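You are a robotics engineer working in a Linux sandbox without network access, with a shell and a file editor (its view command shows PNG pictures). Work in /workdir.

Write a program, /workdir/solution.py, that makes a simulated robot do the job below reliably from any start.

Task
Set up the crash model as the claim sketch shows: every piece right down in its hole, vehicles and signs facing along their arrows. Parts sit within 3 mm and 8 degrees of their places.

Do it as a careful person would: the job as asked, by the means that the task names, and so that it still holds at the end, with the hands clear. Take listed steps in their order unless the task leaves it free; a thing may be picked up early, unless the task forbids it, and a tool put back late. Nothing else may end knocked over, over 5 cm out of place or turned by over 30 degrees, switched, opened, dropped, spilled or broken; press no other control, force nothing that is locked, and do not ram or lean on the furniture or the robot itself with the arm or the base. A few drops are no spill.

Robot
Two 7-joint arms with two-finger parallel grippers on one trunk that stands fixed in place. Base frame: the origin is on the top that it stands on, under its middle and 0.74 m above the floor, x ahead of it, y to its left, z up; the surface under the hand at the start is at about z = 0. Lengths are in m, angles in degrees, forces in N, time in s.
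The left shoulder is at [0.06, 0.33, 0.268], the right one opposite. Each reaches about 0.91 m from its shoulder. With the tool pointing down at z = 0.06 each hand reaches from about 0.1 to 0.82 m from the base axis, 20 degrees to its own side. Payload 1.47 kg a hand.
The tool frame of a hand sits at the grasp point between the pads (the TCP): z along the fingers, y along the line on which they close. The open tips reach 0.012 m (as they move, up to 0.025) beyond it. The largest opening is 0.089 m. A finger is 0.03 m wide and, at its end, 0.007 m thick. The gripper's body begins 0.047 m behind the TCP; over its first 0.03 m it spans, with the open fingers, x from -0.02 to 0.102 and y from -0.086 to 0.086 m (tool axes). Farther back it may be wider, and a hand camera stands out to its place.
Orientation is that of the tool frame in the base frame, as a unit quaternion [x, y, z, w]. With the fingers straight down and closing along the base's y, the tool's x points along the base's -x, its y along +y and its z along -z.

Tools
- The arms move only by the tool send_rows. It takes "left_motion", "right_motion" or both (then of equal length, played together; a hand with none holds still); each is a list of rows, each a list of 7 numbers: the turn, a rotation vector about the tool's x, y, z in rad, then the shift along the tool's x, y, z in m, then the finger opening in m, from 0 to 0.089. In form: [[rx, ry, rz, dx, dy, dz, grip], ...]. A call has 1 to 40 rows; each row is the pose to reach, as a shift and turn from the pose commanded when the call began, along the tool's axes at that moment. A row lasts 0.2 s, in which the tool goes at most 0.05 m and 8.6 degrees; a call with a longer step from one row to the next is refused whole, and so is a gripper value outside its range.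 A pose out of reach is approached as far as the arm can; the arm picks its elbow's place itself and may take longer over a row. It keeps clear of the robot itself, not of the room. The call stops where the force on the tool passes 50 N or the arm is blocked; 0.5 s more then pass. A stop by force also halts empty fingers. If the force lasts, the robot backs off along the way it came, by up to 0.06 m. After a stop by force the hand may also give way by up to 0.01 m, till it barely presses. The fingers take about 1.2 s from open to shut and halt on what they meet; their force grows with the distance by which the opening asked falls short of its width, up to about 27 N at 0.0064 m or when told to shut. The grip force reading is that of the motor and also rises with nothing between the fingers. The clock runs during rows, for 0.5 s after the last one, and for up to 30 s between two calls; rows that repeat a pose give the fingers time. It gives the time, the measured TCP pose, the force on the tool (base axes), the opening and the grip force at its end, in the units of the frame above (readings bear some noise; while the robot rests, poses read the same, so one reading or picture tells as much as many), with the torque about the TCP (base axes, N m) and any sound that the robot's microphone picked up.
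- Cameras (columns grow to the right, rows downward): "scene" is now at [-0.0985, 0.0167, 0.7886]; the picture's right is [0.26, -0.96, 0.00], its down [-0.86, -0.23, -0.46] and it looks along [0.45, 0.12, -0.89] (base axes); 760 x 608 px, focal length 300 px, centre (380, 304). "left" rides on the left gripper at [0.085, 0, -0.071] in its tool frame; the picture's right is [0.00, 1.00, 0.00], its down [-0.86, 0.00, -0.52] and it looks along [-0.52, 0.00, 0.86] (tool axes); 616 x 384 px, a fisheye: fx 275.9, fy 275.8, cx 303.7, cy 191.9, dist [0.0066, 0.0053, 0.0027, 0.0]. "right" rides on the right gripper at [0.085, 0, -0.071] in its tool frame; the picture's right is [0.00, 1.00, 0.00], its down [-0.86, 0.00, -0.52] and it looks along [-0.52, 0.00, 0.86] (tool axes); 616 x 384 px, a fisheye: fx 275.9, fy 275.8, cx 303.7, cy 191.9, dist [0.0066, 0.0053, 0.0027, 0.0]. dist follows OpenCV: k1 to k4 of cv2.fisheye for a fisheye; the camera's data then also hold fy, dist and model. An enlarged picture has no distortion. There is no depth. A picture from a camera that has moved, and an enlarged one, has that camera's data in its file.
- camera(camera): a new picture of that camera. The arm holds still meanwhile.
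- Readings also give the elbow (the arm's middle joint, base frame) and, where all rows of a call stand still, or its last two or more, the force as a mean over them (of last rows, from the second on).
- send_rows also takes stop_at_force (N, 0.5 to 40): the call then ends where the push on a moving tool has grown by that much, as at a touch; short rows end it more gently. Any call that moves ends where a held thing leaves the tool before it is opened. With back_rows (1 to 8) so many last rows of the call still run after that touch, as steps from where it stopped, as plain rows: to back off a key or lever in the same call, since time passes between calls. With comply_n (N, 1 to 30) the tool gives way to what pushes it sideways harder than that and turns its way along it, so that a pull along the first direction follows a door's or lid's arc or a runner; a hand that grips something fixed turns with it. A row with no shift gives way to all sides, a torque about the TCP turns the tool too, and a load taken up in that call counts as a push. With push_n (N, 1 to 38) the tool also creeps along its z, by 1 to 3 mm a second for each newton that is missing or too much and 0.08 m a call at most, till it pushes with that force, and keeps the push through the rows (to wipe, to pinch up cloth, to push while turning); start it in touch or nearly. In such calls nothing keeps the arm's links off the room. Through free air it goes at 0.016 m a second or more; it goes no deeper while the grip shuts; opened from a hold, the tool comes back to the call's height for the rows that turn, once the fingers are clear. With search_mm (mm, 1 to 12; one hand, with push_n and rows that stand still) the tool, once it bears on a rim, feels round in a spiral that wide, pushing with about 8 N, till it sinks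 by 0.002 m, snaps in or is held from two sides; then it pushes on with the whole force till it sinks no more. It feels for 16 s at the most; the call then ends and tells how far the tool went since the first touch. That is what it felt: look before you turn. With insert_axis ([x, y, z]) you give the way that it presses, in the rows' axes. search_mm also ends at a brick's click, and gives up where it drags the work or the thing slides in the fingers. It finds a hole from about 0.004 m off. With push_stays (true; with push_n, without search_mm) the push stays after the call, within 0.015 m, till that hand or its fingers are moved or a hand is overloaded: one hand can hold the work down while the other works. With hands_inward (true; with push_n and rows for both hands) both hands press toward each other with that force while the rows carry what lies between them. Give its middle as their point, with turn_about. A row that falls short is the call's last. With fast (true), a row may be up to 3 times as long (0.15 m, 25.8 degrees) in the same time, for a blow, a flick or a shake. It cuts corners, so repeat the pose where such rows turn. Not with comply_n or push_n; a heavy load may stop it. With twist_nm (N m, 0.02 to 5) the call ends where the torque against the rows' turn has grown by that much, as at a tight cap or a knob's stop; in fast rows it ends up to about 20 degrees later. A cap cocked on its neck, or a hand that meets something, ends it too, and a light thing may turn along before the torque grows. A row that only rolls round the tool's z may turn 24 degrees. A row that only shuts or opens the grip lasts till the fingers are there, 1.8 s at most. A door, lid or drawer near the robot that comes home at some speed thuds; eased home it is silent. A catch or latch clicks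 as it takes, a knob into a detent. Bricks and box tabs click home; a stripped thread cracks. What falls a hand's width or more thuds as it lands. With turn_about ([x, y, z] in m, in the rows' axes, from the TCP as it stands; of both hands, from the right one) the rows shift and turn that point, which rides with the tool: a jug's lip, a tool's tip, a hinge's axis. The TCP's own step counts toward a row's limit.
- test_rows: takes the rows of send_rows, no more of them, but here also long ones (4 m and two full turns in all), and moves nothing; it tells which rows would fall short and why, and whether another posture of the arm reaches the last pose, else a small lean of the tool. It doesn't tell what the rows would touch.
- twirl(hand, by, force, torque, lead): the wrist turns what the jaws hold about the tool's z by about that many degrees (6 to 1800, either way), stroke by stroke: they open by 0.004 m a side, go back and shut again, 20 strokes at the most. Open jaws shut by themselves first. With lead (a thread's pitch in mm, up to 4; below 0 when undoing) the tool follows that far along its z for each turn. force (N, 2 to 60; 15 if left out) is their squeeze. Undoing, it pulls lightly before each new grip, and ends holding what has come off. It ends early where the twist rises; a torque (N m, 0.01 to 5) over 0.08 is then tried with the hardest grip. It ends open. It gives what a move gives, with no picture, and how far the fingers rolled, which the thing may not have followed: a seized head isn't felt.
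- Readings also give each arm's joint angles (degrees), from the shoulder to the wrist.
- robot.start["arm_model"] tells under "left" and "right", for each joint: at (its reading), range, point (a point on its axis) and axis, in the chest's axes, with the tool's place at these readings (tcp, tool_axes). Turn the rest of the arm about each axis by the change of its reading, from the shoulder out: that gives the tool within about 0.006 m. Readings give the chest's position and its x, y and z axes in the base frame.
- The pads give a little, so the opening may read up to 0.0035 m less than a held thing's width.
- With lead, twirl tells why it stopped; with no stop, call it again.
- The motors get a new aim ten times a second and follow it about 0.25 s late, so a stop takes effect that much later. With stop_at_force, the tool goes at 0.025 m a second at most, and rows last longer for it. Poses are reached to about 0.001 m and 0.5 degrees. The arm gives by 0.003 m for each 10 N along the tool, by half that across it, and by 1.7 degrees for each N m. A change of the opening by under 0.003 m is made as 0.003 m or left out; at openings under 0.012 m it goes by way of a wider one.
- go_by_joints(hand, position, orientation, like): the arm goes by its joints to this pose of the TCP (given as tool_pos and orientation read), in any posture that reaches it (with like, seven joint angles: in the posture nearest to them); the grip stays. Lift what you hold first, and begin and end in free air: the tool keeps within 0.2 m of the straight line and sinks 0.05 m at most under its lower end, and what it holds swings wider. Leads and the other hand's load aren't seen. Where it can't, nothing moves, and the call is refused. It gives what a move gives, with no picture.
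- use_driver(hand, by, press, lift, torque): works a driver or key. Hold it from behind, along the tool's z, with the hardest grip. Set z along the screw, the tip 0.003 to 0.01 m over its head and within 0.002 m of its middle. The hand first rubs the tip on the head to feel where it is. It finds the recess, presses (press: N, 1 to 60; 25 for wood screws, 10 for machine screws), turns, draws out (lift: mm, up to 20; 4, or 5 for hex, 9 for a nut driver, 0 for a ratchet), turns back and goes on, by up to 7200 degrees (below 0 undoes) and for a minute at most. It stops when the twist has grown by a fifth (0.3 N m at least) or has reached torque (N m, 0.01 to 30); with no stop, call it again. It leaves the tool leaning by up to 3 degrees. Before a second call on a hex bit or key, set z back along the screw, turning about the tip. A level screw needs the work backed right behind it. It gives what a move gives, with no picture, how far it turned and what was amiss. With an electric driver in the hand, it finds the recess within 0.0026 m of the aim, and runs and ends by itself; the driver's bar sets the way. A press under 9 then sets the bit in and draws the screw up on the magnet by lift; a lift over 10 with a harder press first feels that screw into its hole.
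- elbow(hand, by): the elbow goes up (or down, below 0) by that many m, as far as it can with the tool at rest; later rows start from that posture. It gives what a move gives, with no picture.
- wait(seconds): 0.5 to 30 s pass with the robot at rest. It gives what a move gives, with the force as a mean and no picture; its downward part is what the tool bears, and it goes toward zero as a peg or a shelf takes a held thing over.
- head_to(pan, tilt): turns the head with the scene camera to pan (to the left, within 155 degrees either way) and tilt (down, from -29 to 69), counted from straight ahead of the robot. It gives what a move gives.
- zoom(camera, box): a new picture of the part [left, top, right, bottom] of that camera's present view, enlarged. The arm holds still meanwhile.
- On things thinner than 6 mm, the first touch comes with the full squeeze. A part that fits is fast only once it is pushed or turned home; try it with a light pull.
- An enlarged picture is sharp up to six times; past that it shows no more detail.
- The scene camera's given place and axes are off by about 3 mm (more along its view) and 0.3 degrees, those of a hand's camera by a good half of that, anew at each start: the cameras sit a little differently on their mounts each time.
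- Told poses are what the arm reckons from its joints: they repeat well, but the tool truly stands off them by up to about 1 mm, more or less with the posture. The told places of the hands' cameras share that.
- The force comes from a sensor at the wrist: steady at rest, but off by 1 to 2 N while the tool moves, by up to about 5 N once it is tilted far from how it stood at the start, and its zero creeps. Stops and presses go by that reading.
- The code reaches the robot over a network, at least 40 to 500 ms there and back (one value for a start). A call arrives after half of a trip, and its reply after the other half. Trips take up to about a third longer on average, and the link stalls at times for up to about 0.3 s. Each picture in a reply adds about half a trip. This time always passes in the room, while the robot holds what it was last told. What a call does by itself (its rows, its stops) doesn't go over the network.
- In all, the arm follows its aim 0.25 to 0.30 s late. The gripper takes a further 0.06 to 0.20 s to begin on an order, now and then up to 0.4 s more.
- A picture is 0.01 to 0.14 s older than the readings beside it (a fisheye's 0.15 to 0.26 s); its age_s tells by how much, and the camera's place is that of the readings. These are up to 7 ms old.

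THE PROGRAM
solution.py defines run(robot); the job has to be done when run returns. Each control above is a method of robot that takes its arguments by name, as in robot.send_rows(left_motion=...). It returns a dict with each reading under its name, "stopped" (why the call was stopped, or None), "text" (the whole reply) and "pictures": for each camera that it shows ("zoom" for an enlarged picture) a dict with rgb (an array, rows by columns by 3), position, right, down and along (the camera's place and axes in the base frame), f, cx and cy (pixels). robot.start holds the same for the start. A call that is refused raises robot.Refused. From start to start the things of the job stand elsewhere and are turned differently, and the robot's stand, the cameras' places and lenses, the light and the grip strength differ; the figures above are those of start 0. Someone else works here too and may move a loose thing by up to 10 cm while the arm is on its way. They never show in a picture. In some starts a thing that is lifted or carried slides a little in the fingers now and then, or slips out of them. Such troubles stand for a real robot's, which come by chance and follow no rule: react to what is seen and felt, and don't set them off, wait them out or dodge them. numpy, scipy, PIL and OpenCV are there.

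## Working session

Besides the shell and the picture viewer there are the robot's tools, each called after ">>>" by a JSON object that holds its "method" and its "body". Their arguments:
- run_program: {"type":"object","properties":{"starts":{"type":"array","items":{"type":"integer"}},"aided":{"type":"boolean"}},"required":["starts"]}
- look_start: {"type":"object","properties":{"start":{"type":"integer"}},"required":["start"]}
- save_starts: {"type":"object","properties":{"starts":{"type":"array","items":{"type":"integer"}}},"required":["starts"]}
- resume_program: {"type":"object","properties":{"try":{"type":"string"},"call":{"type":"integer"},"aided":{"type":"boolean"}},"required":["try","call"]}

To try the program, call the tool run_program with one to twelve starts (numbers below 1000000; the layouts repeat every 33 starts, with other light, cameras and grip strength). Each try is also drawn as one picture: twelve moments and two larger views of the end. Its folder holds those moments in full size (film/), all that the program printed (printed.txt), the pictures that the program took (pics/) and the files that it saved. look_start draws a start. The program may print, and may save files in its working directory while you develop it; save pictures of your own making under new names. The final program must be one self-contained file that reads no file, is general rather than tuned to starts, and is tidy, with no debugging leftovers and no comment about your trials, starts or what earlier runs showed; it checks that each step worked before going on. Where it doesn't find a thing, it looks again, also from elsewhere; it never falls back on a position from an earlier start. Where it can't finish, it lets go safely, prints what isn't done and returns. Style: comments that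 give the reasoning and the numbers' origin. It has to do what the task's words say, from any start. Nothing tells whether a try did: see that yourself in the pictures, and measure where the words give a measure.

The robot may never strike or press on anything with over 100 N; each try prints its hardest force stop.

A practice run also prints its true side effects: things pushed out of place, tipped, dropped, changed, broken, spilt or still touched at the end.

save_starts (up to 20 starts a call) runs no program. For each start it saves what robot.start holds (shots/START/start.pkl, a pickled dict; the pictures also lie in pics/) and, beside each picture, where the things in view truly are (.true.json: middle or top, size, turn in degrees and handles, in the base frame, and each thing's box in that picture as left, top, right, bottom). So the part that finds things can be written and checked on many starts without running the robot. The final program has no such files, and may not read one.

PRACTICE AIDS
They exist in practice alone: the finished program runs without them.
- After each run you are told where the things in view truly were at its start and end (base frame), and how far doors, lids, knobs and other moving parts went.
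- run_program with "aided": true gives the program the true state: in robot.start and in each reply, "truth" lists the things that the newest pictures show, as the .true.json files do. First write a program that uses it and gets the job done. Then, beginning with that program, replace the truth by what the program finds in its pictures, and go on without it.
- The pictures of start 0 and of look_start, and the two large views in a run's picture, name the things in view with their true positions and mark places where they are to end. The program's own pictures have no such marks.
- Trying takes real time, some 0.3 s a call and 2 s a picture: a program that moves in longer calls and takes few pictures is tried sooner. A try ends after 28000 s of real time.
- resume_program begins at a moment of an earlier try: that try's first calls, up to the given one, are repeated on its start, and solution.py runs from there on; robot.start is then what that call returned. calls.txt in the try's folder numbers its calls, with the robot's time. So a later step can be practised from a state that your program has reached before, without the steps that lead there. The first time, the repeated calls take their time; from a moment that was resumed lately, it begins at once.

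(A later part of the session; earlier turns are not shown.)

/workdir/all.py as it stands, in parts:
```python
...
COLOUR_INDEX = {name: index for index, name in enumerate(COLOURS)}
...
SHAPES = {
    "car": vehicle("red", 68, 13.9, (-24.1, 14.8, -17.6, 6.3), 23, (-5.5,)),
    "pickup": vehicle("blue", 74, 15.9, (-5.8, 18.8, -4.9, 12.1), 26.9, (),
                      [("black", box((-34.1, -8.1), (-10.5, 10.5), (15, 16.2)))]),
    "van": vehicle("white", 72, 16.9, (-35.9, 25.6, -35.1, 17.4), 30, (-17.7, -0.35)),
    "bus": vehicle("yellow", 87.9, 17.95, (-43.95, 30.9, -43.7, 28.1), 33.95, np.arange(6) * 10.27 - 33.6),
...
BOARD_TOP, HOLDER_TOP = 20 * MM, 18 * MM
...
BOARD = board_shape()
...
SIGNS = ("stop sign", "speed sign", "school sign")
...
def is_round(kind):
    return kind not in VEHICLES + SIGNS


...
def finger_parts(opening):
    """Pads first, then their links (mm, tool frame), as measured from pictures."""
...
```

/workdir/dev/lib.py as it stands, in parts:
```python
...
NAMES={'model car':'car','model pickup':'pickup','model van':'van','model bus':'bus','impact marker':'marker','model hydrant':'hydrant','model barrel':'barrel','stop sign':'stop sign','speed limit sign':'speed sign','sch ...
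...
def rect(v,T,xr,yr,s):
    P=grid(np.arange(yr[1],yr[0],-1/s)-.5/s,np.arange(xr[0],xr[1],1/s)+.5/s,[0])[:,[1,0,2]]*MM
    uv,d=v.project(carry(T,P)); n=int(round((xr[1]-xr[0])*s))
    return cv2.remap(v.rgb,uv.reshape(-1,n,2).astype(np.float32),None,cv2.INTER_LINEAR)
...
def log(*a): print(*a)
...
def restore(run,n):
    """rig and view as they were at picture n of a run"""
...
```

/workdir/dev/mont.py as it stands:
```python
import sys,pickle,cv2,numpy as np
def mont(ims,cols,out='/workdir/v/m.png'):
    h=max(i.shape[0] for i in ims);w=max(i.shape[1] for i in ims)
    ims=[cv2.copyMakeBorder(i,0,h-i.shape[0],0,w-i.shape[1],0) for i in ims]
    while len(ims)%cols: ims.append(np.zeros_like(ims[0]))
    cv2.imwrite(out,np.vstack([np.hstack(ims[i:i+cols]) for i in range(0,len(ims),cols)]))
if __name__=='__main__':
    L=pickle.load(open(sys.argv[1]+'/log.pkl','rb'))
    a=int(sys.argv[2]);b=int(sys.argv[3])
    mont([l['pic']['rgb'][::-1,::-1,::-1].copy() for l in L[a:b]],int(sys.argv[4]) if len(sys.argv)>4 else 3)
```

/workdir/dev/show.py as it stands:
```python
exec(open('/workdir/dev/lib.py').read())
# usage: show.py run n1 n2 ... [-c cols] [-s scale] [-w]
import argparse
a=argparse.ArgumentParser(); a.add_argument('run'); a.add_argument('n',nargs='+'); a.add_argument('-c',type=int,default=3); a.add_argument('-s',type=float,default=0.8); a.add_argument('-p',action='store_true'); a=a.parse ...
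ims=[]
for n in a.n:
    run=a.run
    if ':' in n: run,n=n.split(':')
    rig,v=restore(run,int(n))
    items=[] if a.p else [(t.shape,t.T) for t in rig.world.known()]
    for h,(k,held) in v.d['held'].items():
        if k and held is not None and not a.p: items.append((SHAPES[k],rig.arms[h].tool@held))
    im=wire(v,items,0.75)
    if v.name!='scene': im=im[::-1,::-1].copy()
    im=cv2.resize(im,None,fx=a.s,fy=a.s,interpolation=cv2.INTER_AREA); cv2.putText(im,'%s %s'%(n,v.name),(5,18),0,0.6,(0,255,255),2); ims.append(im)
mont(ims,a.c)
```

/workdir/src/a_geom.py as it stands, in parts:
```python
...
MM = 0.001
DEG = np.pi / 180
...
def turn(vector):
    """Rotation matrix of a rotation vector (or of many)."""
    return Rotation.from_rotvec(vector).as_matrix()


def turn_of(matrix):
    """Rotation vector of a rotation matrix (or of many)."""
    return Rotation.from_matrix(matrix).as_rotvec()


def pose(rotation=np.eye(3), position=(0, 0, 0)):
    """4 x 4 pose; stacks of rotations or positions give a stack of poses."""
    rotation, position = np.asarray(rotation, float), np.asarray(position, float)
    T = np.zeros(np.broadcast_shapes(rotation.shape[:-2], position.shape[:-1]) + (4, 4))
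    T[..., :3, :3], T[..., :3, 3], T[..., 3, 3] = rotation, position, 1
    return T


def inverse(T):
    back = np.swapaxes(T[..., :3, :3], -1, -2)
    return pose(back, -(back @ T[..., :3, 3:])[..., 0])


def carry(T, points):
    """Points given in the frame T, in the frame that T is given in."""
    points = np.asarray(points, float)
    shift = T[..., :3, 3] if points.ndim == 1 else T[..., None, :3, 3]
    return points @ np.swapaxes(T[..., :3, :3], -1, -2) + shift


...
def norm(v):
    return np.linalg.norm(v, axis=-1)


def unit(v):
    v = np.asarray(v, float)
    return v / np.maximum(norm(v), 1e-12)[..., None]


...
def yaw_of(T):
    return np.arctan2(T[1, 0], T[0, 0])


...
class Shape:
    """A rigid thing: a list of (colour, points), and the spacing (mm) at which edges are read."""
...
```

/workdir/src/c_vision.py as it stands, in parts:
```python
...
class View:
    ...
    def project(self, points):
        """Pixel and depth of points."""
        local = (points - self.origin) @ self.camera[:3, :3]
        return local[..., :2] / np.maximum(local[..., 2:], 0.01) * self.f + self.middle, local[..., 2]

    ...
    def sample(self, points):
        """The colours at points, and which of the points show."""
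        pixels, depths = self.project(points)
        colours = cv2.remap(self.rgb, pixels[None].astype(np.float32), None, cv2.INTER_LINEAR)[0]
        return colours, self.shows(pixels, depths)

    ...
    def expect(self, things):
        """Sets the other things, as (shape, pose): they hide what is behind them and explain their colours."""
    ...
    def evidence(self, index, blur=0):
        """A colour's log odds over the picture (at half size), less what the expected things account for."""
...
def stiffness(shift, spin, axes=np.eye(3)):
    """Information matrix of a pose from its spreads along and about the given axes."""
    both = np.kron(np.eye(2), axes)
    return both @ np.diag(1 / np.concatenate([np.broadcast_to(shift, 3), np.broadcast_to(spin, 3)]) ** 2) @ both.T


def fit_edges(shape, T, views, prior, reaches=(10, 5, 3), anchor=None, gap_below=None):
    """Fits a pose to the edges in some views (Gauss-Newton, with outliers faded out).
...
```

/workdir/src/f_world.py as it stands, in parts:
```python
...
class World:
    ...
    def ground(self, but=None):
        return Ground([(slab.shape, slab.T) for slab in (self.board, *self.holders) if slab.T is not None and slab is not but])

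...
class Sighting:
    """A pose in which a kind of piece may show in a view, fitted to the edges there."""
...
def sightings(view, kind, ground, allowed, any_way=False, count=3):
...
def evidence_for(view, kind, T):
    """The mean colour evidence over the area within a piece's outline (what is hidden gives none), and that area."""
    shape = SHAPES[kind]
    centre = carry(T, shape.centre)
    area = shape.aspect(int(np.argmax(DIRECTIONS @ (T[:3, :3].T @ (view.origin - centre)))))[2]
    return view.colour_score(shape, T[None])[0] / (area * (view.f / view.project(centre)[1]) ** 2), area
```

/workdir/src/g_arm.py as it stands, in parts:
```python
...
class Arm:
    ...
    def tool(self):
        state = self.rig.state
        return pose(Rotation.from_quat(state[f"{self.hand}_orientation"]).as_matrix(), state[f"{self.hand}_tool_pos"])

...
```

>>> {"method": "run_program", "body": {"starts": [6,17,26,27,31]}}

```text
start 6: the program ran to its end; ended at 113 s after 57 calls; force stops 0; side effects: none; picture: runs/011_start6/film.png
truly, at the start (base frame, m): model pickup middle [0.059, -0.197, 0.018], turned 167.0 degrees; model car middle [0.392, 0.575, 0.016], turned 151.0 degrees; model bus middle [0.116, 0.524, 0.022], turned -1.0 degrees; model van middle [0.498, -0.119, 0.014], turned -60.0 degrees; model barrel middle [0.166, 0.401, 0.016], turned -115.0 degrees; model barrel middle [0.399, -0.316, 0.016], turned 127.0 degrees; model hydrant middle [0.488, 0.493, 0.018], turned -177.0 degrees; impact marker middle [0.315, -0.2, 0.04], turned -90.0 degrees; stop sign middle [0.375, -0.143, 0.046], turned -90.0 degrees; stop sign middle [0.359, 0.356, 0.046], turned -90.0 degrees; speed limit sign middle [0.36, 0.466, 0.046], turned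 -90.0 degrees; school sign middle [0.325, -0.341, 0.039], turned 143.0 degrees; model street lamp middle [0.435, -0.198, 0.05], turned -90.0 degrees; model tree middle [0.085, -0.087, 0.035], turned 48.0 degrees; model tree middle [0.215, 0.55, 0.035], turned 139.0 degrees; claim sketch middle [0.624, -0.105, 0.133], turned -90.0 degrees
truly, at the end (base frame, m): model pickup middle [0.059, -0.197, 0.018], turned 167.0 degrees; model car middle [0.392, 0.575, 0.016], turned 151.0 degrees; model bus middle [0.116, 0.524, 0.022], turned -1.0 degrees; model van middle [0.498, -0.119, 0.014], turned -60.0 degrees; model barrel middle [0.166, 0.401, 0.016], turned -115.0 degrees; model barrel middle [0.399, -0.316, 0.016], turned 127.0 degrees; model hydrant middle [0.488, 0.493, 0.018], turned -177.0 degrees; impact marker middle [0.315, -0.2, 0.04], turned -90.0 degrees; stop sign middle [0.375, -0.143, 0.046], turned -90.0 degrees; stop sign middle [0.359, 0.356, 0.046], turned -90.0 degrees; speed limit sign middle [0.36, 0.466, 0.046], turned -90.0 degrees; school sign middle [0.325, -0.341, 0.039], turned 143.0 degrees; model street lamp middle [0.435, -0.198, 0.05], turned -90.0 degrees; model tree middle [0.085, -0.087, 0.035], turned 48.0 degrees; model tree middle [0.215, 0.55, 0.035], turned 139.0 degrees; claim sketch middle [0.624, -0.105, 0.133], turned -90.0 degrees

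start 17: the program ran to its end; ended at 161 s after 74 calls; force stops 0; side effects: none; picture: runs/011_start17/film.png
truly, at the start (base frame, m): model pickup middle [0.137, -0.504, 0.018], turned -111.0 degrees; model car middle [0.149, -0.106, 0.016], turned -107.0 degrees; model bus middle [0.24, 0.287, 0.022], turned 7.0 degrees; model van middle [0.183, -0.627, 0.019], turned 31.0 degrees; model barrel middle [0.207, 0.095, 0.016], turned 124.0 degrees; model barrel middle [0.352, -0.397, 0.016], turned -96.0 degrees; model hydrant middle [0.184, -0.22, 0.018], turned -158.0 degrees; impact marker middle [0.315, -0.5, 0.04], turned -90.0 degrees; stop sign middle [0.375, -0.443, 0.046], turned -90.0 degrees; stop sign middle [0.419, 0.113, 0.046], turned -92.0 degrees; speed limit sign middle [0.423, 0.223, 0.046], turned -92.0 degrees; school sign middle [0.474, -0.559, 0.039], turned -23.0 degrees; model street lamp middle [0.435, -0.498, 0.05], turned -90.0 degrees; model tree middle [0.447, -0.668, 0.035], turned -125.0 degrees; model tree middle [0.167, 0.02, 0.035], turned -128.0 degrees; leaflet middle [0.627, 0.045, 0.133], turned -91.0 degrees
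truly, at the end (base frame, m): model pickup middle [0.137, -0.504, 0.018], turned -111.0 degrees; model car middle [0.149, -0.106, 0.016], turned -107.0 degrees; model bus middle [0.24, 0.287, 0.022], turned 7.0 degrees; model van middle [0.183, -0.627, 0.019], turned 31.0 degrees; model barrel middle [0.207, 0.095, 0.016], turned 124.0 degrees; model barrel middle [0.352, -0.397, 0.016], turned -96.0 degrees; model hydrant middle [0.184, -0.22, 0.018], turned -158.0 degrees; impact marker middle [0.315, -0.5, 0.04], turned -90.0 degrees; stop sign middle [0.375, -0.443, 0.046], turned -90.0 degrees; stop sign middle [0.419, 0.113, 0.046], turned -92.0 degrees; speed limit sign middle [0.423, 0.223, 0.046], turned -92.0 degrees; school sign middle [0.474, -0.559, 0.039], turned -23.0 degrees; model street lamp middle [0.435, -0.498, 0.05], turned -90.0 degrees; model tree middle [0.447, -0.668, 0.035], turned -125.0 degrees; model tree middle [0.167, 0.02, 0.035], turned -128.0 degrees; model piece holder middle [0.386, 0.172, 0.009], turned -92.0 degrees

start 26: the program ran to its end; ended at 138 s after 70 calls; force stops 0; side effects: none; picture: runs/011_start26/film.png
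truly, at the start (base frame, m): model pickup middle [0.136, 0.037, 0.018], turned 99.0 degrees; model car middle [0.177, 0.444, 0.016], turned 95.0 degrees; model bus middle [0.083, 0.223, 0.022], turned 140.0 degrees; model van middle [0.07, -0.105, 0.019], turned -46.0 degrees; model barrel middle [0.15, 0.278, 0.016], turned -68.0 degrees; model barrel middle [0.482, -0.096, 0.016], turned -143.0 degrees; model hydrant middle [0.492, 0.406, 0.018], turned 37.0 degrees; impact marker middle [0.308, -0.24, 0.04], turned -91.0 degrees; stop sign middle [0.369, -0.185, 0.046], turned -91.0 degrees; stop sign middle [0.375, 0.377, 0.046], turned -90.0 degrees; speed limit sign middle [0.375, 0.487, 0.046], turned -90.0 degrees; school sign middle [0.389, -0.376, 0.005], turned 180.0 degrees; model street lamp middle [0.428, -0.241, 0.05], turned -91.0 degrees; model tree middle [0.496, -0.153, 0.035], turned 92.0 degrees; model tree middle [0.312, 0.578, 0.035], turned -133.0 degrees; claim sketch middle [0.628, -0.105, 0.133], turned -89.0 degrees
truly, at the end (base frame, m): model pickup middle [0.136, 0.037, 0.018], turned 99.0 degrees; model car middle [0.177, 0.444, 0.016], turned 95.0 degrees; model bus middle [0.083, 0.223, 0.022], turned 140.0 degrees; model van middle [0.07, -0.105, 0.019], turned -46.0 degrees; model barrel middle [0.15, 0.278, 0.016], turned -68.0 degrees; model barrel middle [0.482, -0.096, 0.016], turned -143.0 degrees; model hydrant middle [0.492, 0.406, 0.018], turned 37.0 degrees; impact marker middle [0.308, -0.24, 0.04], turned -91.0 degrees; stop sign middle [0.369, -0.185, 0.046], turned -91.0 degrees; stop sign middle [0.375, 0.377, 0.046], turned -90.0 degrees; speed limit sign middle [0.375, 0.487, 0.046], turned -90.0 degrees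; school sign middle [0.389, -0.376, 0.005], turned 180.0 degrees; model street lamp middle [0.428, -0.241, 0.05], turned -91.0 degrees; model tree middle [0.496, -0.153, 0.035], turned 92.0 degrees; model tree middle [0.312, 0.578, 0.035], turned -133.0 degrees; model piece holder middle [0.34, 0.435, 0.009], turned -90.0 degrees

start 27: the program ran to its end; ended at 75 s after 41 calls; force stops 0; side effects: none; picture: runs/011_start27/film.png
truly, at the start (base frame, m): model pickup middle [0.25, -0.461, 0.018], turned 150.0 degrees; model car middle [0.213, 0.432, 0.014], turned -147.0 degrees; model bus middle [0.111, 0.176, 0.022], turned 114.0 degrees; model van middle [0.183, -0.323, 0.014], turned -65.0 degrees; model barrel middle [0.458, 0.459, 0.016], turned -74.0 degrees; model barrel middle [0.485, -0.209, 0.016], turned 126.0 degrees; model hydrant middle [0.182, 0.352, 0.008], turned 95.0 degrees; impact marker middle [0.311, -0.301, 0.04], turned -89.0 degrees; stop sign middle [0.37, -0.243, 0.046], turned -89.0 degrees; stop sign middle [0.38, 0.267, 0.046], turned -86.0 degrees; speed limit sign middle [0.372, 0.377, 0.046], turned -86.0 degrees; school sign middle [0.492, -0.406, 0.039], turned 118.0 degrees; model street lamp middle [0.43, -0.297, 0.05], turned -89.0 degrees; model tree middle [0.446, -0.549, 0.013], turned -4.0 degrees; model tree middle [0.452, 0.237, 0.035], turned 54.0 degrees; crossroads board middle [0.35, 0.02, 0.01], turned -90.0 degrees
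truly, at the end (base frame, m): model pickup middle [0.25, -0.461, 0.018], turned 150.0 degrees; model car middle [0.213, 0.432, 0.014], turned -147.0 degrees; model bus middle [0.111, 0.176, 0.022], turned 114.0 degrees; model van middle [0.183, -0.323, 0.014], turned -65.0 degrees; model barrel middle [0.458, 0.459, 0.016], turned -74.0 degrees; model barrel middle [0.485, -0.209, 0.016], turned 126.0 degrees; model hydrant middle [0.182, 0.352, 0.008], turned 95.0 degrees; impact marker middle [0.311, -0.301, 0.04], turned -89.0 degrees; stop sign middle [0.37, -0.243, 0.046], turned -89.0 degrees; stop sign middle [0.38, 0.267, 0.046], turned -86.0 degrees; speed limit sign middle [0.372, 0.377, 0.046], turned -86.0 degrees; school sign middle [0.492, -0.406, 0.039], turned 118.0 degrees; model street lamp middle [0.43, -0.297, 0.05], turned -89.0 degrees; model tree middle [0.446, -0.549, 0.013], turned -4.0 degrees; model tree middle [0.452, 0.237, 0.035], turned 54.0 degrees; model piece holder middle [0.335, -0.296, 0.009], turned -89.0 degrees

start 31: the program ran to its end; ended at 79 s after 43 calls; force stops 0; side effects: none; picture: runs/011_start31/film.png
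truly, at the start (base frame, m): model pickup middle [0.117, -0.191, 0.018], turned 108.0 degrees; model car middle [0.076, 0.193, 0.016], turned -4.0 degrees; model bus middle [0.167, 0.4, 0.014], turned -13.0 degrees; model van middle [0.377, -0.498, 0.019], turned -160.0 degrees; model barrel middle [0.281, 0.174, 0.009], turned 12.0 degrees; model barrel middle [0.085, -0.439, 0.016], turned 103.0 degrees; model hydrant middle [0.131, 0.094, 0.018], turned -33.0 degrees; impact marker middle [0.267, -0.332, 0.04], turned -88.0 degrees; stop sign middle [0.325, -0.273, 0.046], turned -88.0 degrees; stop sign middle [0.325, 0.227, 0.046], turned -90.0 degrees; speed limit sign middle [0.325, 0.337, 0.046], turned -90.0 degrees; school sign middle [0.364, -0.438, 0.039], turned -162.0 degrees; model street lamp middle [0.387, -0.325, 0.05], turned -88.0 degrees; model tree middle [0.287, -0.47, 0.035], turned -172.0 degrees; model tree middle [0.427, 0.279, 0.035], turned -93.0 degrees; claim sketch middle [0.556, -0.291, 0.133], turned -88.0 degrees
truly, at the end (base frame, m): model pickup middle [0.117, -0.191, 0.018], turned 108.0 degrees; model car middle [0.076, 0.193, 0.016], turned -4.0 degrees; model bus middle [0.167, 0.4, 0.014], turned -13.0 degrees; model van middle [0.377, -0.498, 0.019], turned -160.0 degrees; model barrel middle [0.281, 0.174, 0.009], turned 12.0 degrees; model barrel middle [0.085, -0.439, 0.016], turned 103.0 degrees; model hydrant middle [0.131, 0.094, 0.018], turned -33.0 degrees; impact marker middle [0.267, -0.332, 0.04], turned -88.0 degrees; stop sign middle [0.325, -0.273, 0.046], turned -88.0 degrees; stop sign middle [0.325, 0.227, 0.046], turned -90.0 degrees; speed limit sign middle [0.325, 0.337, 0.046], turned -90.0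 degrees; school sign middle [0.364, -0.438, 0.039], turned -162.0 degrees; model street lamp middle [0.387, -0.325, 0.05], turned -88.0 degrees; model tree middle [0.287, -0.47, 0.035], turned -172.0 degrees; model tree middle [0.427, 0.279, 0.035], turned -93.0 degrees; model piece holder middle [0.29, 0.285, 0.009], turned -90.0 degrees
```

```bash
cd /workdir; head -c 700 shots/26/pics/000_scene.true.json; echo; cat >> dev/lib.py <<'EOF'
def truth(n):
    out=[]
    for cam in ('scene','left','right'):
        j=json.load(open('/workdir/shots/%d/pics/000_%s.true.json'%(n%33,cam)))
        for t in (j if isinstance(j,list) else j['things']):
            if not any(t['name']==o['name'] and norm(np.array(t['centre'])-o['centre'])<1e-3 for o in out): out.append(t)
    return out
EOF
cat > dev/cmp.py <<'EOF'
exec(open('/workdir/dev/lib.py').read())
for run in sys.argv[1:]:
    for d in sorted(glob.glob('runs/%s*'%run)):
        n=int(d.split('start')[1]); W=pickle.load(open(d+'/world.pkl','rb')); tr=truth(n); out=[]
        for k,T in W['things']:
            if T is None: out.append('%s:LOST'%k); continue
            if k not in SHAPES: continue
            c=carry(T,SHAPES[k].centre); ts=[t for t in tr if NAMES.get(t['name'])==k]
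            if not ts: out.append('%s:?(%d,%d)'%(k,*(c[:2]/MM))); continue
            t=min(ts,key=lambda t:norm(c-t['centre'])); e=norm(c-t['centre'])/MM
            dy=(yaw_of(T)/DEG+(90 if k in SIGNS else 0)-t['yaw']+180)%360-180
            if e>9 or (not is_round(k) and abs(dy)>12): out.append('%s:%.0fmm,%.0fdeg(%d,%d)'%(k,e,dy,*(c[:2]/MM)))
        print(d[5:],len([l for l in open(d+'/log.txt') if 'picture' in l]),'pics',out)
EOF
python dev/cmp.py 011; for n in 6 17 26 31; do grep -h "pads\|holder\|leaflet\|missed\|stopped" runs/011_start$n/log.txt | cut -c1-90; done; grep "found\|lost" runs/011_start17/log.txt
```

```text
{"time_s": 0.0, "things": [{"name": "model pickup", "centre": [0.136, 0.037, 0.018], "size": [0.074, 0.028, 0.036], "yaw": 99.0, "tilt": 0, "foot_top_z": [0.0, 0.036], "box": [366, 354, 398, 368]}, {"name": "model car", "centre": [0.177, 0.444, 0.016], "size": [0.068, 0.028, 0.032], "yaw": 95.0, "tilt": 0, "foot_top_z": [0.0, 0.032]}, {"name": "model bus", "centre": [0.083, 0.223, 0.022], "size": [0.088, 0.028, 0.043], "yaw": 140.0, "tilt": 16, "foot_top_z": [-0.011, 0.054], "box": [279, 354, 318, 388]}, {"name": "model van", "centre": [0.07, -0.105, 0.019], "size": [0.072, 0.028, 0.039], "yaw": -46.0, "tilt": 20, "foot_top_z": [-0.011, 0.05], "box": [424, 385, 457, 414]}, {"name": "model ba
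011_start17 33 pics ['school sign:10mm,0deg(477,-563)']
011_start26 33 pics ['van:4mm,-180deg(69,-101)', 'speed sign:10mm,172deg(373,487)', 'school sign:3mm,-136deg(387,-372)']
011_start27 22 pics ['car:250mm,-43deg(408,280)', 'stop sign:112mm,170deg(367,378)', 'speed sign:350mm,163deg(223,60)', 'tree:10mm,118deg(440,-540)']
011_start31 23 pics ['marker:11mm,103deg(262,-325)', 'speed sign:399mm,-177deg(82,19)', 'tree:40mm,-116deg(310,-495)']
011_start6 28 pics ['speed sign:2mm,-180deg(358,464)', 'school sign:243mm,-50deg(537,-224)']
[2] leaflet (array([530.33, 354.01,   3.83]), 'yaw -90.0 share 0.97')
[2] holder (array([ 339.44, -197.46,   17.73]), 'yaw 89.9 share 0.78')
[2] holder (array([324.03, 411.36,  18.12]), 'yaw 89.8 share 0.70')
[2] pads left [-4.2  -0.34  2.07] share 0.57
[2] pads left [-2.67 -0.33  0.82] share 0.52
[2] pads left [-2.41 -0.35  0.45] share 0.64
[3] pads right [-1.12  0.27  0.58] share 0.57
[3] pads right [-0.77  0.31  0.35] share 0.56
[3] pads right [-0.12  0.43 -0.21] share 0.62
[3]   missed by 2.1 mm 0.2 deg [-47. -29.   1. 105.   1. 104.  -1.]
[2] leaflet (array([523.5 ,  47.15,   1.67]), 'yaw -90.9 share 0.85')
[2] holder (array([380.98, 172.5 ,  17.03]), 'yaw 88.3 share 0.87')
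[2] holder (array([ 393.66, -527.15,   18.13]), 'yaw -0.5 share 0.48')
[3] holder (array([ 374.05, -493.26,   17.58]), 'yaw 90.0 share 0.64')
[3]   missed by 2.2 mm 0.4 deg [ 36.  25.  27.  90. -19.  69.  98.]
[3] pads left [-1.19 -0.55  1.81] share 0.58
[3] pads left [-0.52 -0.57  1.26] share 0.60
[3] pads left [-0.34 -0.58  1.84] share 0.68
[3]   missed by 2.7 mm 0.4 deg [-14. -31. -19. 104. -10. 105.  12.]
[3] pads right [-1.77  0.17  1.02] share 0.56
[3] pads right [-1.07  0.17  0.44] share 0.57
[3] pads right [-0.87  0.17  0.27] share 0.72
[26]   missed by 2.1 mm 0.2 deg [-33. -12.   4. 121.  -2.  66.  31.]
[28]   missed by 3.4 mm 0.4 deg [ 25. -10.  -2. 118.  -7.  72.  86.]
[2] leaflet (array([530.27, 345.92,   6.1 ]), 'yaw -90.1 share 0.86')
[2] holder (array([ 334.78, -233.64,   17.38]), 'yaw 88.5 share 0.81')
[2] holder (array([335.6 , 434.18,  18.68]), 'yaw 92.2 share 0.48')
[2] holder (array([335.64, 434.88,  18.61]), 'yaw 92.3 share 0.47')
[3] holder (array([341.2 , 435.89,  18.58]), 'yaw 91.7 share 0.58')
[3] pads left [-1.96 -0.06  4.42] share 0.55
[3] pads left [-1.43 -0.1   3.12] share 0.48
[3] pads left [-1.14 -0.34  4.16] share 0.61
[3]   missed by 2.1 mm 0.3 deg [ 14.  20.  47. 102. -22.  66.  98.]
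[3] pads right [-2.3   0.46  2.5 ] share 0.51
[3] pads right [-1.79  0.48  1.6 ] share 0.53
[3] pads right [-1.49  0.46  2.04] share 0.66
[24]   missed by 2.1 mm 0.5 deg [  1. -35. -61. 121. -31.  74.  11.]
[27]   missed by 2.4 mm 0.4 deg [ 14.   8.  10. 102. -12.  51.  30.]
[2] leaflet (array([579.88, 181.61,   0.28]), 'yaw -65.9 share 0.26')
[2] holder (array([ 291.73, -323.03,   16.01]), 'yaw 92.5 share 0.79')
[2] holder (array([281.68, 281.36,  18.25]), 'yaw 90.1 share 0.50')
[2] leaflet (array([466.71, 198.31,   1.5 ]), 'yaw -87.4 share 0.91')
[3]   missed by 2.0 mm 0.2 deg [  7.  -8.  44. 127.  -0.  58.  81.]
[3] pads left [-1.79  0.12  2.56] share 0.61
[3] pads left [-1.63  0.11  2.47] share 0.62
[3] pads left [-1.15  0.13  2.62] share 0.66
[3] pads right [-1.15 -1.84  1.01] share 0.48
[3] pads right [-1.33 -1.87  0.26] share 0.54
[3] pads right [-1.05 -1.84  0.31] share 0.64
[10]   found bus scene 0.85 [234. 286.  21.] up 0.96
[10]   found car scene 0.78 [ 144. -106.   16.] up 1.00
[10]   found tree scene 0.92 [ 440. -665.   34.] up 1.00
[10]   found tree scene 0.96 [161.  20.  34.] up 1.00
[22]   found marker scene 0.95 [ 309. -499.   39.] up 1.00
[22]   found stop sign scene 0.80 [ 369. -441.   46.] up 1.00
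[22]   found lamp scene 0.80 [ 428. -496.   49.] up 1.00
[22]   found stop sign scene 0.69 [413. 113.  45.] up 1.00
[22]   found barrel scene 0.72 [201.  94.  16.] up 1.00
[22]   found barrel scene 0.61 [ 345. -395.   16.] up 1.00
[23]   found hydrant scene 0.90 [ 178. -220.   18.] up 1.00
[23]   found van right 0.84 [ 181. -628.   19.] up 0.95
[23]   found pickup right 0.59 [ 136. -504.   18.] up 0.99
[26]   found school sign right 0.73 [ 477. -564.   47.] up 1.00
[29]   found speed sign left 0.88 [422. 222.  45.] up 1.00
[29] lost [] 160.3
```

```bash
cd /workdir && cat > dev/t9.py <<'EOF'
exec(open('/workdir/dev/lib.py').read())
for run in sorted(glob.glob('runs/011*'))+['runs/010_start0','runs/010_start27']:
    r=run[5:]; n=int(r.split('start')[1]); tb=[t['centre'] for t in truth(n) if 'board' in t['name']]
    for k in range(1,15):
        rig,v=restore(r,k)
        if v.name=='scene': continue
        arm=rig.arms[v.name]
        if arm.tool[2,3]>0.4 or arm.gap<0.045: continue
        v.expect([])
        Tp,sh,C=fit_edges(Shape(finger_parts(arm.gap)[:4]), arm.tool, [v], stiffness(2 * MM, 0.05 * DEG), (14, 8, 4, 3))
        e=-carry(inverse(arm.tool),Tp[:3,3]); rig.expect(v,rig.world.board)
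        T,s2,_=fit_edges(BOARD,rig.world.board.T,[v],stiffness(0.01,2*DEG),(16,8,4,3))
        ew=arm.tool[:3,:3]@e; sight=arm.tool[:3,:3]@unit([-1,0,1.05])
        a=(BOARD_TOP-T[2,3]-ew[2])/sight[2]
        print(r,v.name[0],'%.0f'%(arm.gap/MM),'e',(e/MM).round(1),'board',(T[:3,3]/MM).round(1),'tilt',(turn_of(T[:3,:3]@turn(Z*np.pi/2))/DEG).round(2),'along %.1f'%(a/MM),'->',((T[:3,3]+ew+a*sight)/MM).round(1)[:2],tb and tb[0][:2])
EOF
python dev/t9.py; python dev/show.py 011_start27 16 20 011_start31:17 011_start31:21 -c 2 -s 1
```

```text
011_start17 l 50 e [-0.5 -0.6  1.3] board [ 349.1 -180.7   20.4] tilt [0.02 0.08 0.06] along -1.2 -> [ 349.1 -180. ] []
011_start17 l 88 e [-0.3 -0.6  1.9] board [ 349.1 -180.7   20.4] tilt [0.03 0.07 0.05] along -1.9 -> [ 349.6 -179.7] []
011_start17 r 50 e [-1.1  0.2  0.4] board [ 349.6 -180.1   18.4] tilt [-0.1   0.09  0.11] along -2.7 -> [ 350.  -180.6] []
011_start17 r 89 e [-0.9  0.2  0.3] board [ 349.6 -180.1   18.5] tilt [-0.08  0.09  0.11] along -2.4 -> [ 350.  -180.6] []
011_start26 l 50 e [-1.4 -0.1  3.1] board [348.1 119.9  23.8] tilt [0.14 0.37 0.19] along 0.7 -> [346.7 119.3] []
011_start26 l 89 e [-1.1 -0.3  4.2] board [347.9 119.7  23.7] tilt [0.13 0.39 0.19] along -0.7 -> [347.4 119.9] []
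011_start26 r 50 e [-1.8  0.5  1.6] board [351.1 120.5  21.7] tilt [ 0.15  0.   -0.12] along -0.1 -> [349.5 120.9] []
011_start26 r 89 e [-1.5  0.5  2. ] board [351.  120.5  21.7] tilt [ 0.15 -0.01 -0.11] along -0.6 -> [350.  120.5] []
011_start27 l 50 e [-1.5  1.2  0.3] board [349.2  21.5  19.6] tilt [0.12 0.02 0.12] along -1.2 -> [349.2  20.1] [0.35, 0.02]
011_start27 l 89 e [-1.3  1.2  0.9] board [349.2  21.5  19.6] tilt [0.12 0.01 0.11] along -1.9 -> [349.8  20.4] [0.35, 0.02]
011_start27 r 50 e [ 0.7 -0.   0.8] board [348.9  22.5  19.2] tilt [ 0.26  0.15 -0.19] along -1.9 -> [349.9  20.8] [0.35, 0.02]
011_start27 r 88 e [ 1.1 -0.   0.9] board [348.9  22.5  19.1] tilt [ 0.26  0.16 -0.21] along -2.0 -> [350.2  20.4] [0.35, 0.02]
011_start31 l 50 e [-1.6  0.1  2.5] board [299.4 -30.1  21.4] tilt [-0.12  0.13  0.06] along -1.5 -> [299.  -30.4] []
011_start31 l 89 e [-1.2  0.1  2.6] board [299.4 -30.1  21.5] tilt [-0.12  0.11  0.06] along -1.6 -> [299.5 -30.2] []
011_start31 r 50 e [-1.3 -1.9  0.2] board [298.7 -31.8  18.7] tilt [-0.09 -0.01  0.02] along -2.0 -> [299.6 -30.2] []
011_start31 r 89 e [-1.1 -1.8  0.3] board [298.7 -31.8  18.7] tilt [-0.09 -0.02  0.03] along -2.2 -> [299.9 -30.4] []
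011_start6 l 50 e [-2.7 -0.3  0.9] board [351.8 120.6  19.4] tilt [-0.08 -0.17  0.13] along -2.2 -> [350.5 120.3] []
011_start6 l 89 e [-2.4 -0.3  0.5] board [351.8 120.6  19.4] tilt [-0.08 -0.17  0.13] along -1.6 -> [350.4 120.2] []
011_start6 r 50 e [-0.8  0.3  0.4] board [350.4 119.8  18.3] tilt [-0.23 -0.16 -0.14] along -2.6 -> [351.  119.1] []
011_start6 r 89 e [-0.1  0.4 -0.2] board [350.5 119.8  18.4] tilt [-0.21 -0.16 -0.14] along -1.8 -> [351.1 119. ] []
010_start0 l 89 e [-3.   2.1  0.8] board [351.8 121.8  19. ] tilt [-0.05 -0.42 -0.12] along -2.7 -> [351.8 119.3] []
010_start0 r 88 e [-2.2 -0.9  0.9] board [350.9 118.9  19.6] tilt [ 0.06 -0.24 -0.04] along -1.9 -> [350.6 120.1] []
010_start27 l 88 e [-1.7  1.3  0.9] board [349.4  21.6  19.5] tilt [0.11 0.03 0.13] along -1.9 -> [349.7  20.3] [0.35, 0.02]
010_start27 r 89 e [ 1.  -0.1  1. ] board [349.   22.5  19.4] tilt [ 0.26  0.17 -0.2 ] along -1.9 -> [350.2  20.6] [0.35, 0.02]
```

View /workdir/v/m.png

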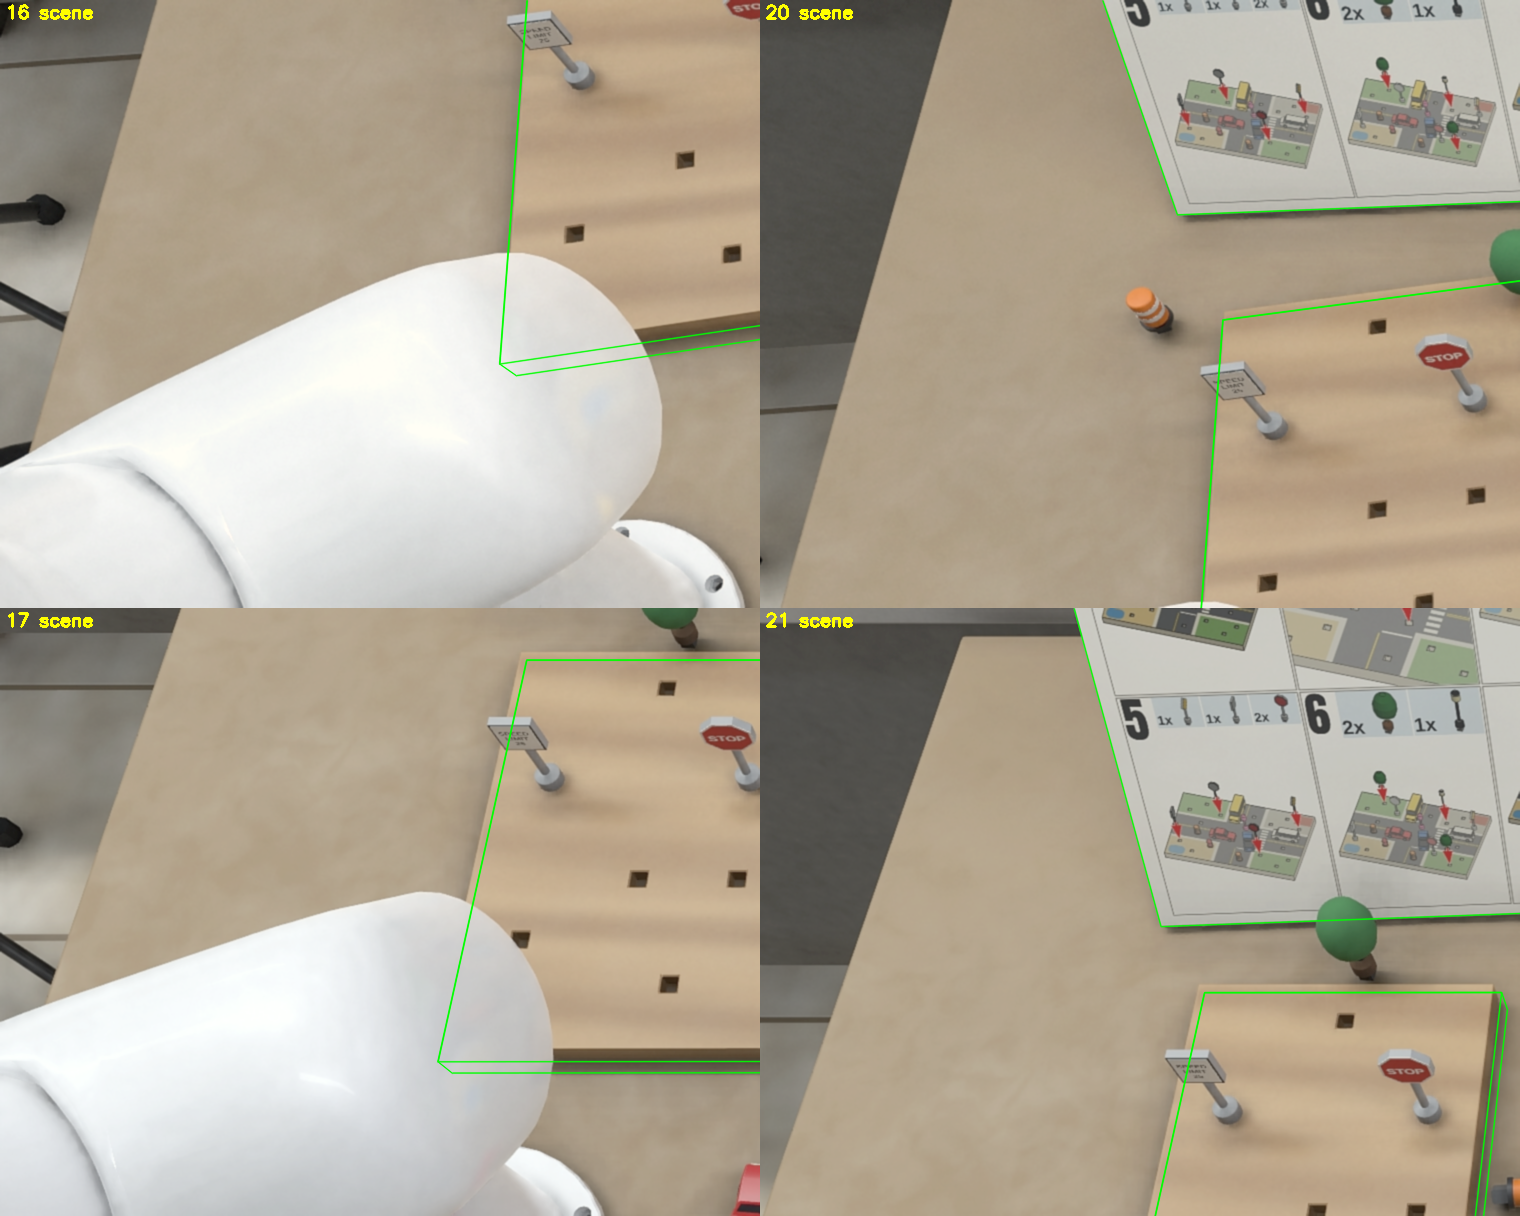

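```bash
cd /workdir && cat > dev/t10.py <<'EOF'
exec(open('/workdir/dev/lib.py').read())
ims=[]
for r in ('011_start6','011_start17','011_start27','011_start31'):
    W=pickle.load(open('runs/%s/world.pkl'%r,'rb'))
    vs=[restore(r,k)[1] for k in range(8,23) if os.path.exists('runs/%s/v%03d.pkl'%(r,k))]; vs=[v for v in vs if v.name=='scene' and v.f>1500]
    for k,T in sorted(W['things'][1:3],key=lambda t:-t[1][1,3]):
        if np.sin(yaw_of(T))>0: T=T@pose(turn(Z*np.pi))
        im=np.max([rect(v,T,(-100,100),(-140,140),1.8) for v in vs],0)
        ims.append(np.clip(im,0,255).astype(np.uint8)[:,:,::-1].copy())
mont(ims,4)
rig,v=restore('011_start27',20); g=rig.world.ground()
for kind in SIGNS:
    for s in sorted(sightings(v,kind,g,rig.world.on_desk),key=lambda s:-s.merit)[:6]: print(kind,(s.centre/MM).round(),'yaw %.0f up %.2f share %.2f trust %.2f ev %.2f merit %.0f'%(yaw_of(s.T)/DEG,s.T[2,2],s.share,s.trust,evidence_for(v,kind,s.T)[0],s.merit*1e6))
s=Sighting(v,'speed sign',g,pose(turn(Z*184*DEG),(0.371,0.378,0.018)));print((s.centre/MM).round(),s.share,s.trust,evidence_for(v,'speed sign',s.T),s.merit*1e6)
EOF
python dev/t10.py
```

```text
stop sign [378. 267.  44.] yaw -176 up 1.00 share 0.86 trust 0.77 ev 1.13 merit 462
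stop sign [378. 267.  44.] yaw -176 up 1.00 share 0.86 trust 0.77 ev 1.13 merit 461
stop sign [378. 267.  44.] yaw -175 up 1.00 share 0.83 trust 0.75 ev 1.16 merit 449
stop sign [372. 264.  53.] yaw -176 up 1.00 share 0.83 trust 0.75 ev 1.14 merit 434
stop sign [384. 388.  30.] yaw 130 up 0.26 share 0.52 trust 0.31 ev 0.27 merit 11
speed sign [365. 372.  53.] yaw -177 up 1.00 share 0.78 trust 0.49 ev 0.35 merit 56
speed sign [365. 372.  53.] yaw -178 up 1.00 share 0.77 trust 0.48 ev 0.35 merit 54
speed sign [370. 376.  44.] yaw -177 up 1.00 share 0.86 trust 0.52 ev 0.29 merit 54
speed sign [371. 377.  44.] yaw -27 up 1.00 share 0.69 trust 0.39 ev 0.19 merit 16
speed sign [386. 391.  25.] yaw -45 up 0.17 share 0.39 trust 0.00 ev 0.14 merit 0
speed sign [384. 388.  27.] yaw 130 up 0.14 share 0.50 trust 0.00 ev 0.09 merit 0
school sign [382. 386.  30.] yaw 130 up 0.25 share 0.52 trust 0.30 ev 0.26 merit 10
school sign [382. 386.  21.] yaw 30 up -0.08 share 0.32 trust 0.00 ev -0.65 merit -0
school sign [381. 386.  29.] yaw 129 up 0.19 share 0.53 trust 0.00 ev 0.14 merit 0
[370. 376.  44.] 0.8630847912168782 0.5234274871687747 (np.float64(0.30417502118610074), np.float64(0.0007008558410023008)) 58.407053122100194
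```

View /workdir/v/m.png

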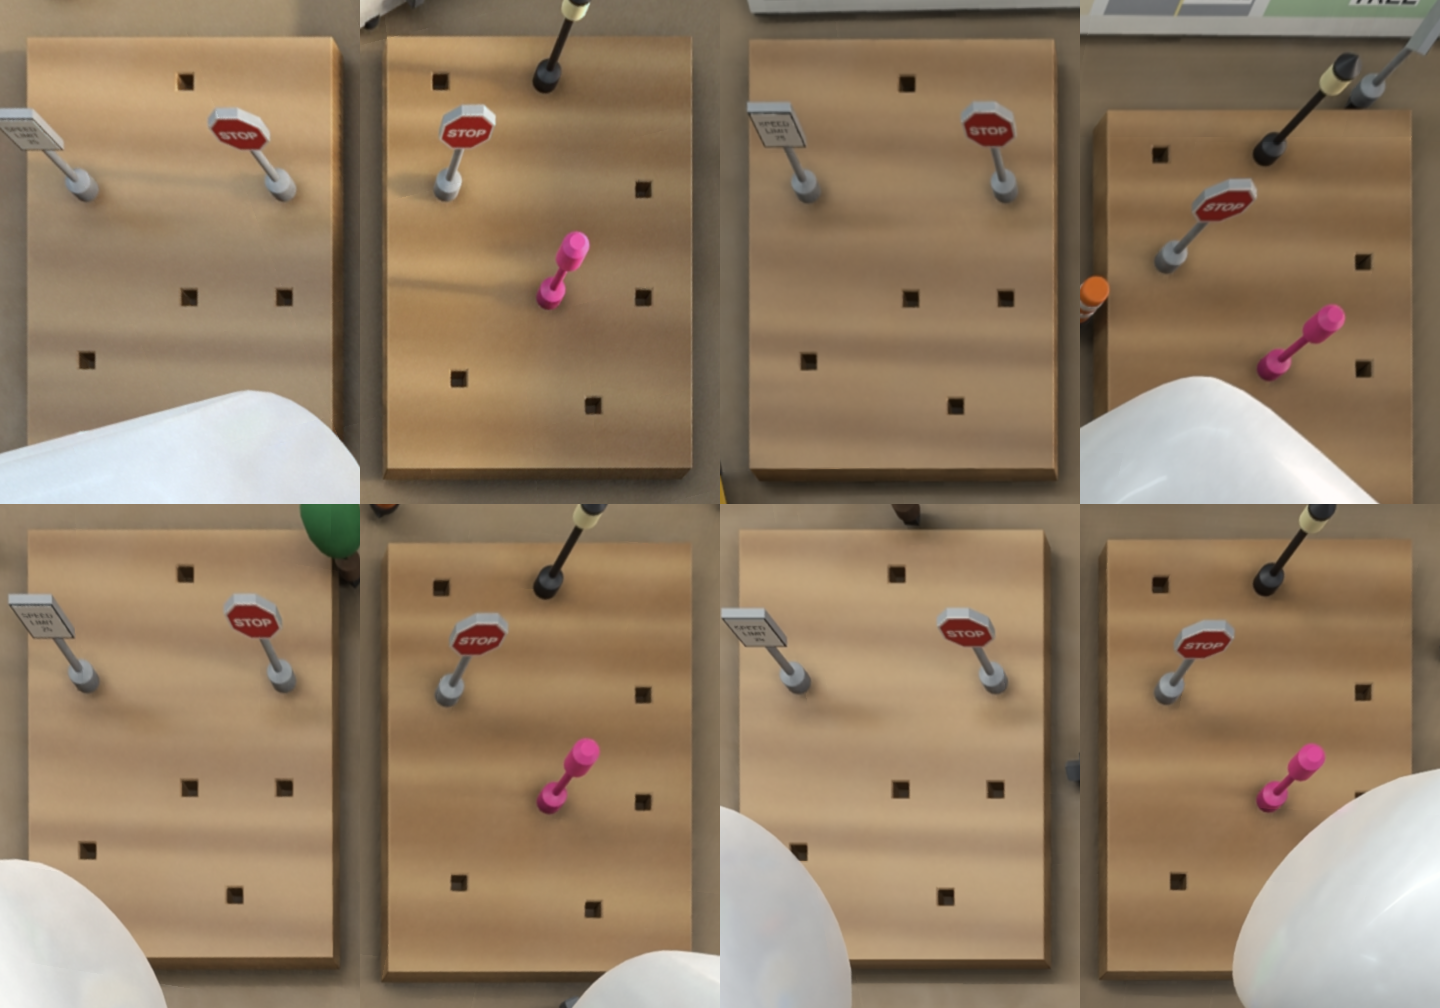

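```bash
cd /workdir && cat > dev/t11.py <<'EOF'
exec(open('/workdir/dev/lib.py').read())
ims=[]
for r,k,T in (('011_start27',20,(0.371,0.378)),('011_start31',21,(0.325,0.337)),('011_start6',21,(0.36,0.466))):
    for k in range(8,23):
        rig,v=restore(r,k)
        c=v.project(np.array([*T,0.05]))[0].astype(int)
        if v.name=='scene' and v.f>1500 and (c>60).all() and (c<v.size-60).all(): break
    cut=lambda im: cv2.resize(im[c[1]-60:c[1]+60,c[0]-60:c[0]+60],None,fx=3,fy=3,interpolation=cv2.INTER_NEAREST)
    ims.append(cut(np.clip(v.rgb,0,255).astype(np.uint8)[:,:,::-1]))
    print(r,rig.gains,v.d['gain'],[v.sample(np.array([[T[0]-0.003,T[1],z]]))[0].round() for z in (0.07,0.062,0.04,0.023)])
    for m in (v.evidence(COLOUR_INDEX['grey']),v.evidence(COLOUR_INDEX['white']),v.explained):
        ims.append(cut(cv2.applyColorMap(np.clip(cv2.resize(m,tuple(v.size))*42+128,0,255).astype(np.uint8),cv2.COLORMAP_JET)))
mont(ims,4)
EOF
python dev/t11.py
```

```text
011_start27 {'scene': array([1., 1., 1.]), 'left': array([1., 1., 1.]), 'right': array([1., 1., 1.])} [1.045 0.999 0.956] [array([[93., 85., 76.]], dtype=float32), array([[112., 103.,  93.]], dtype=float32), array([[144., 124., 100.]], dtype=float32), array([[135., 139., 141.]], dtype=float32)]
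011_start31 {'scene': array([1., 1., 1.]), 'left': array([1., 1., 1.]), 'right': array([1., 1., 1.])} [0.996 1.007 0.996] [array([[118., 109.,  98.]], dtype=float32), array([[128., 119., 106.]], dtype=float32), array([[92., 86., 82.]], dtype=float32), array([[123., 127., 128.]], dtype=float32)]
011_start6 {'scene': array([1., 1., 1.]), 'left': array([1., 1., 1.]), 'right': array([1., 1., 1.])} [0.904 1.013 1.09 ] [array([[118., 110., 101.]], dtype=float32), array([[102.,  95.,  82.]], dtype=float32), array([[151., 135., 111.]], dtype=float32), array([[131., 136., 141.]], dtype=float32)]
```

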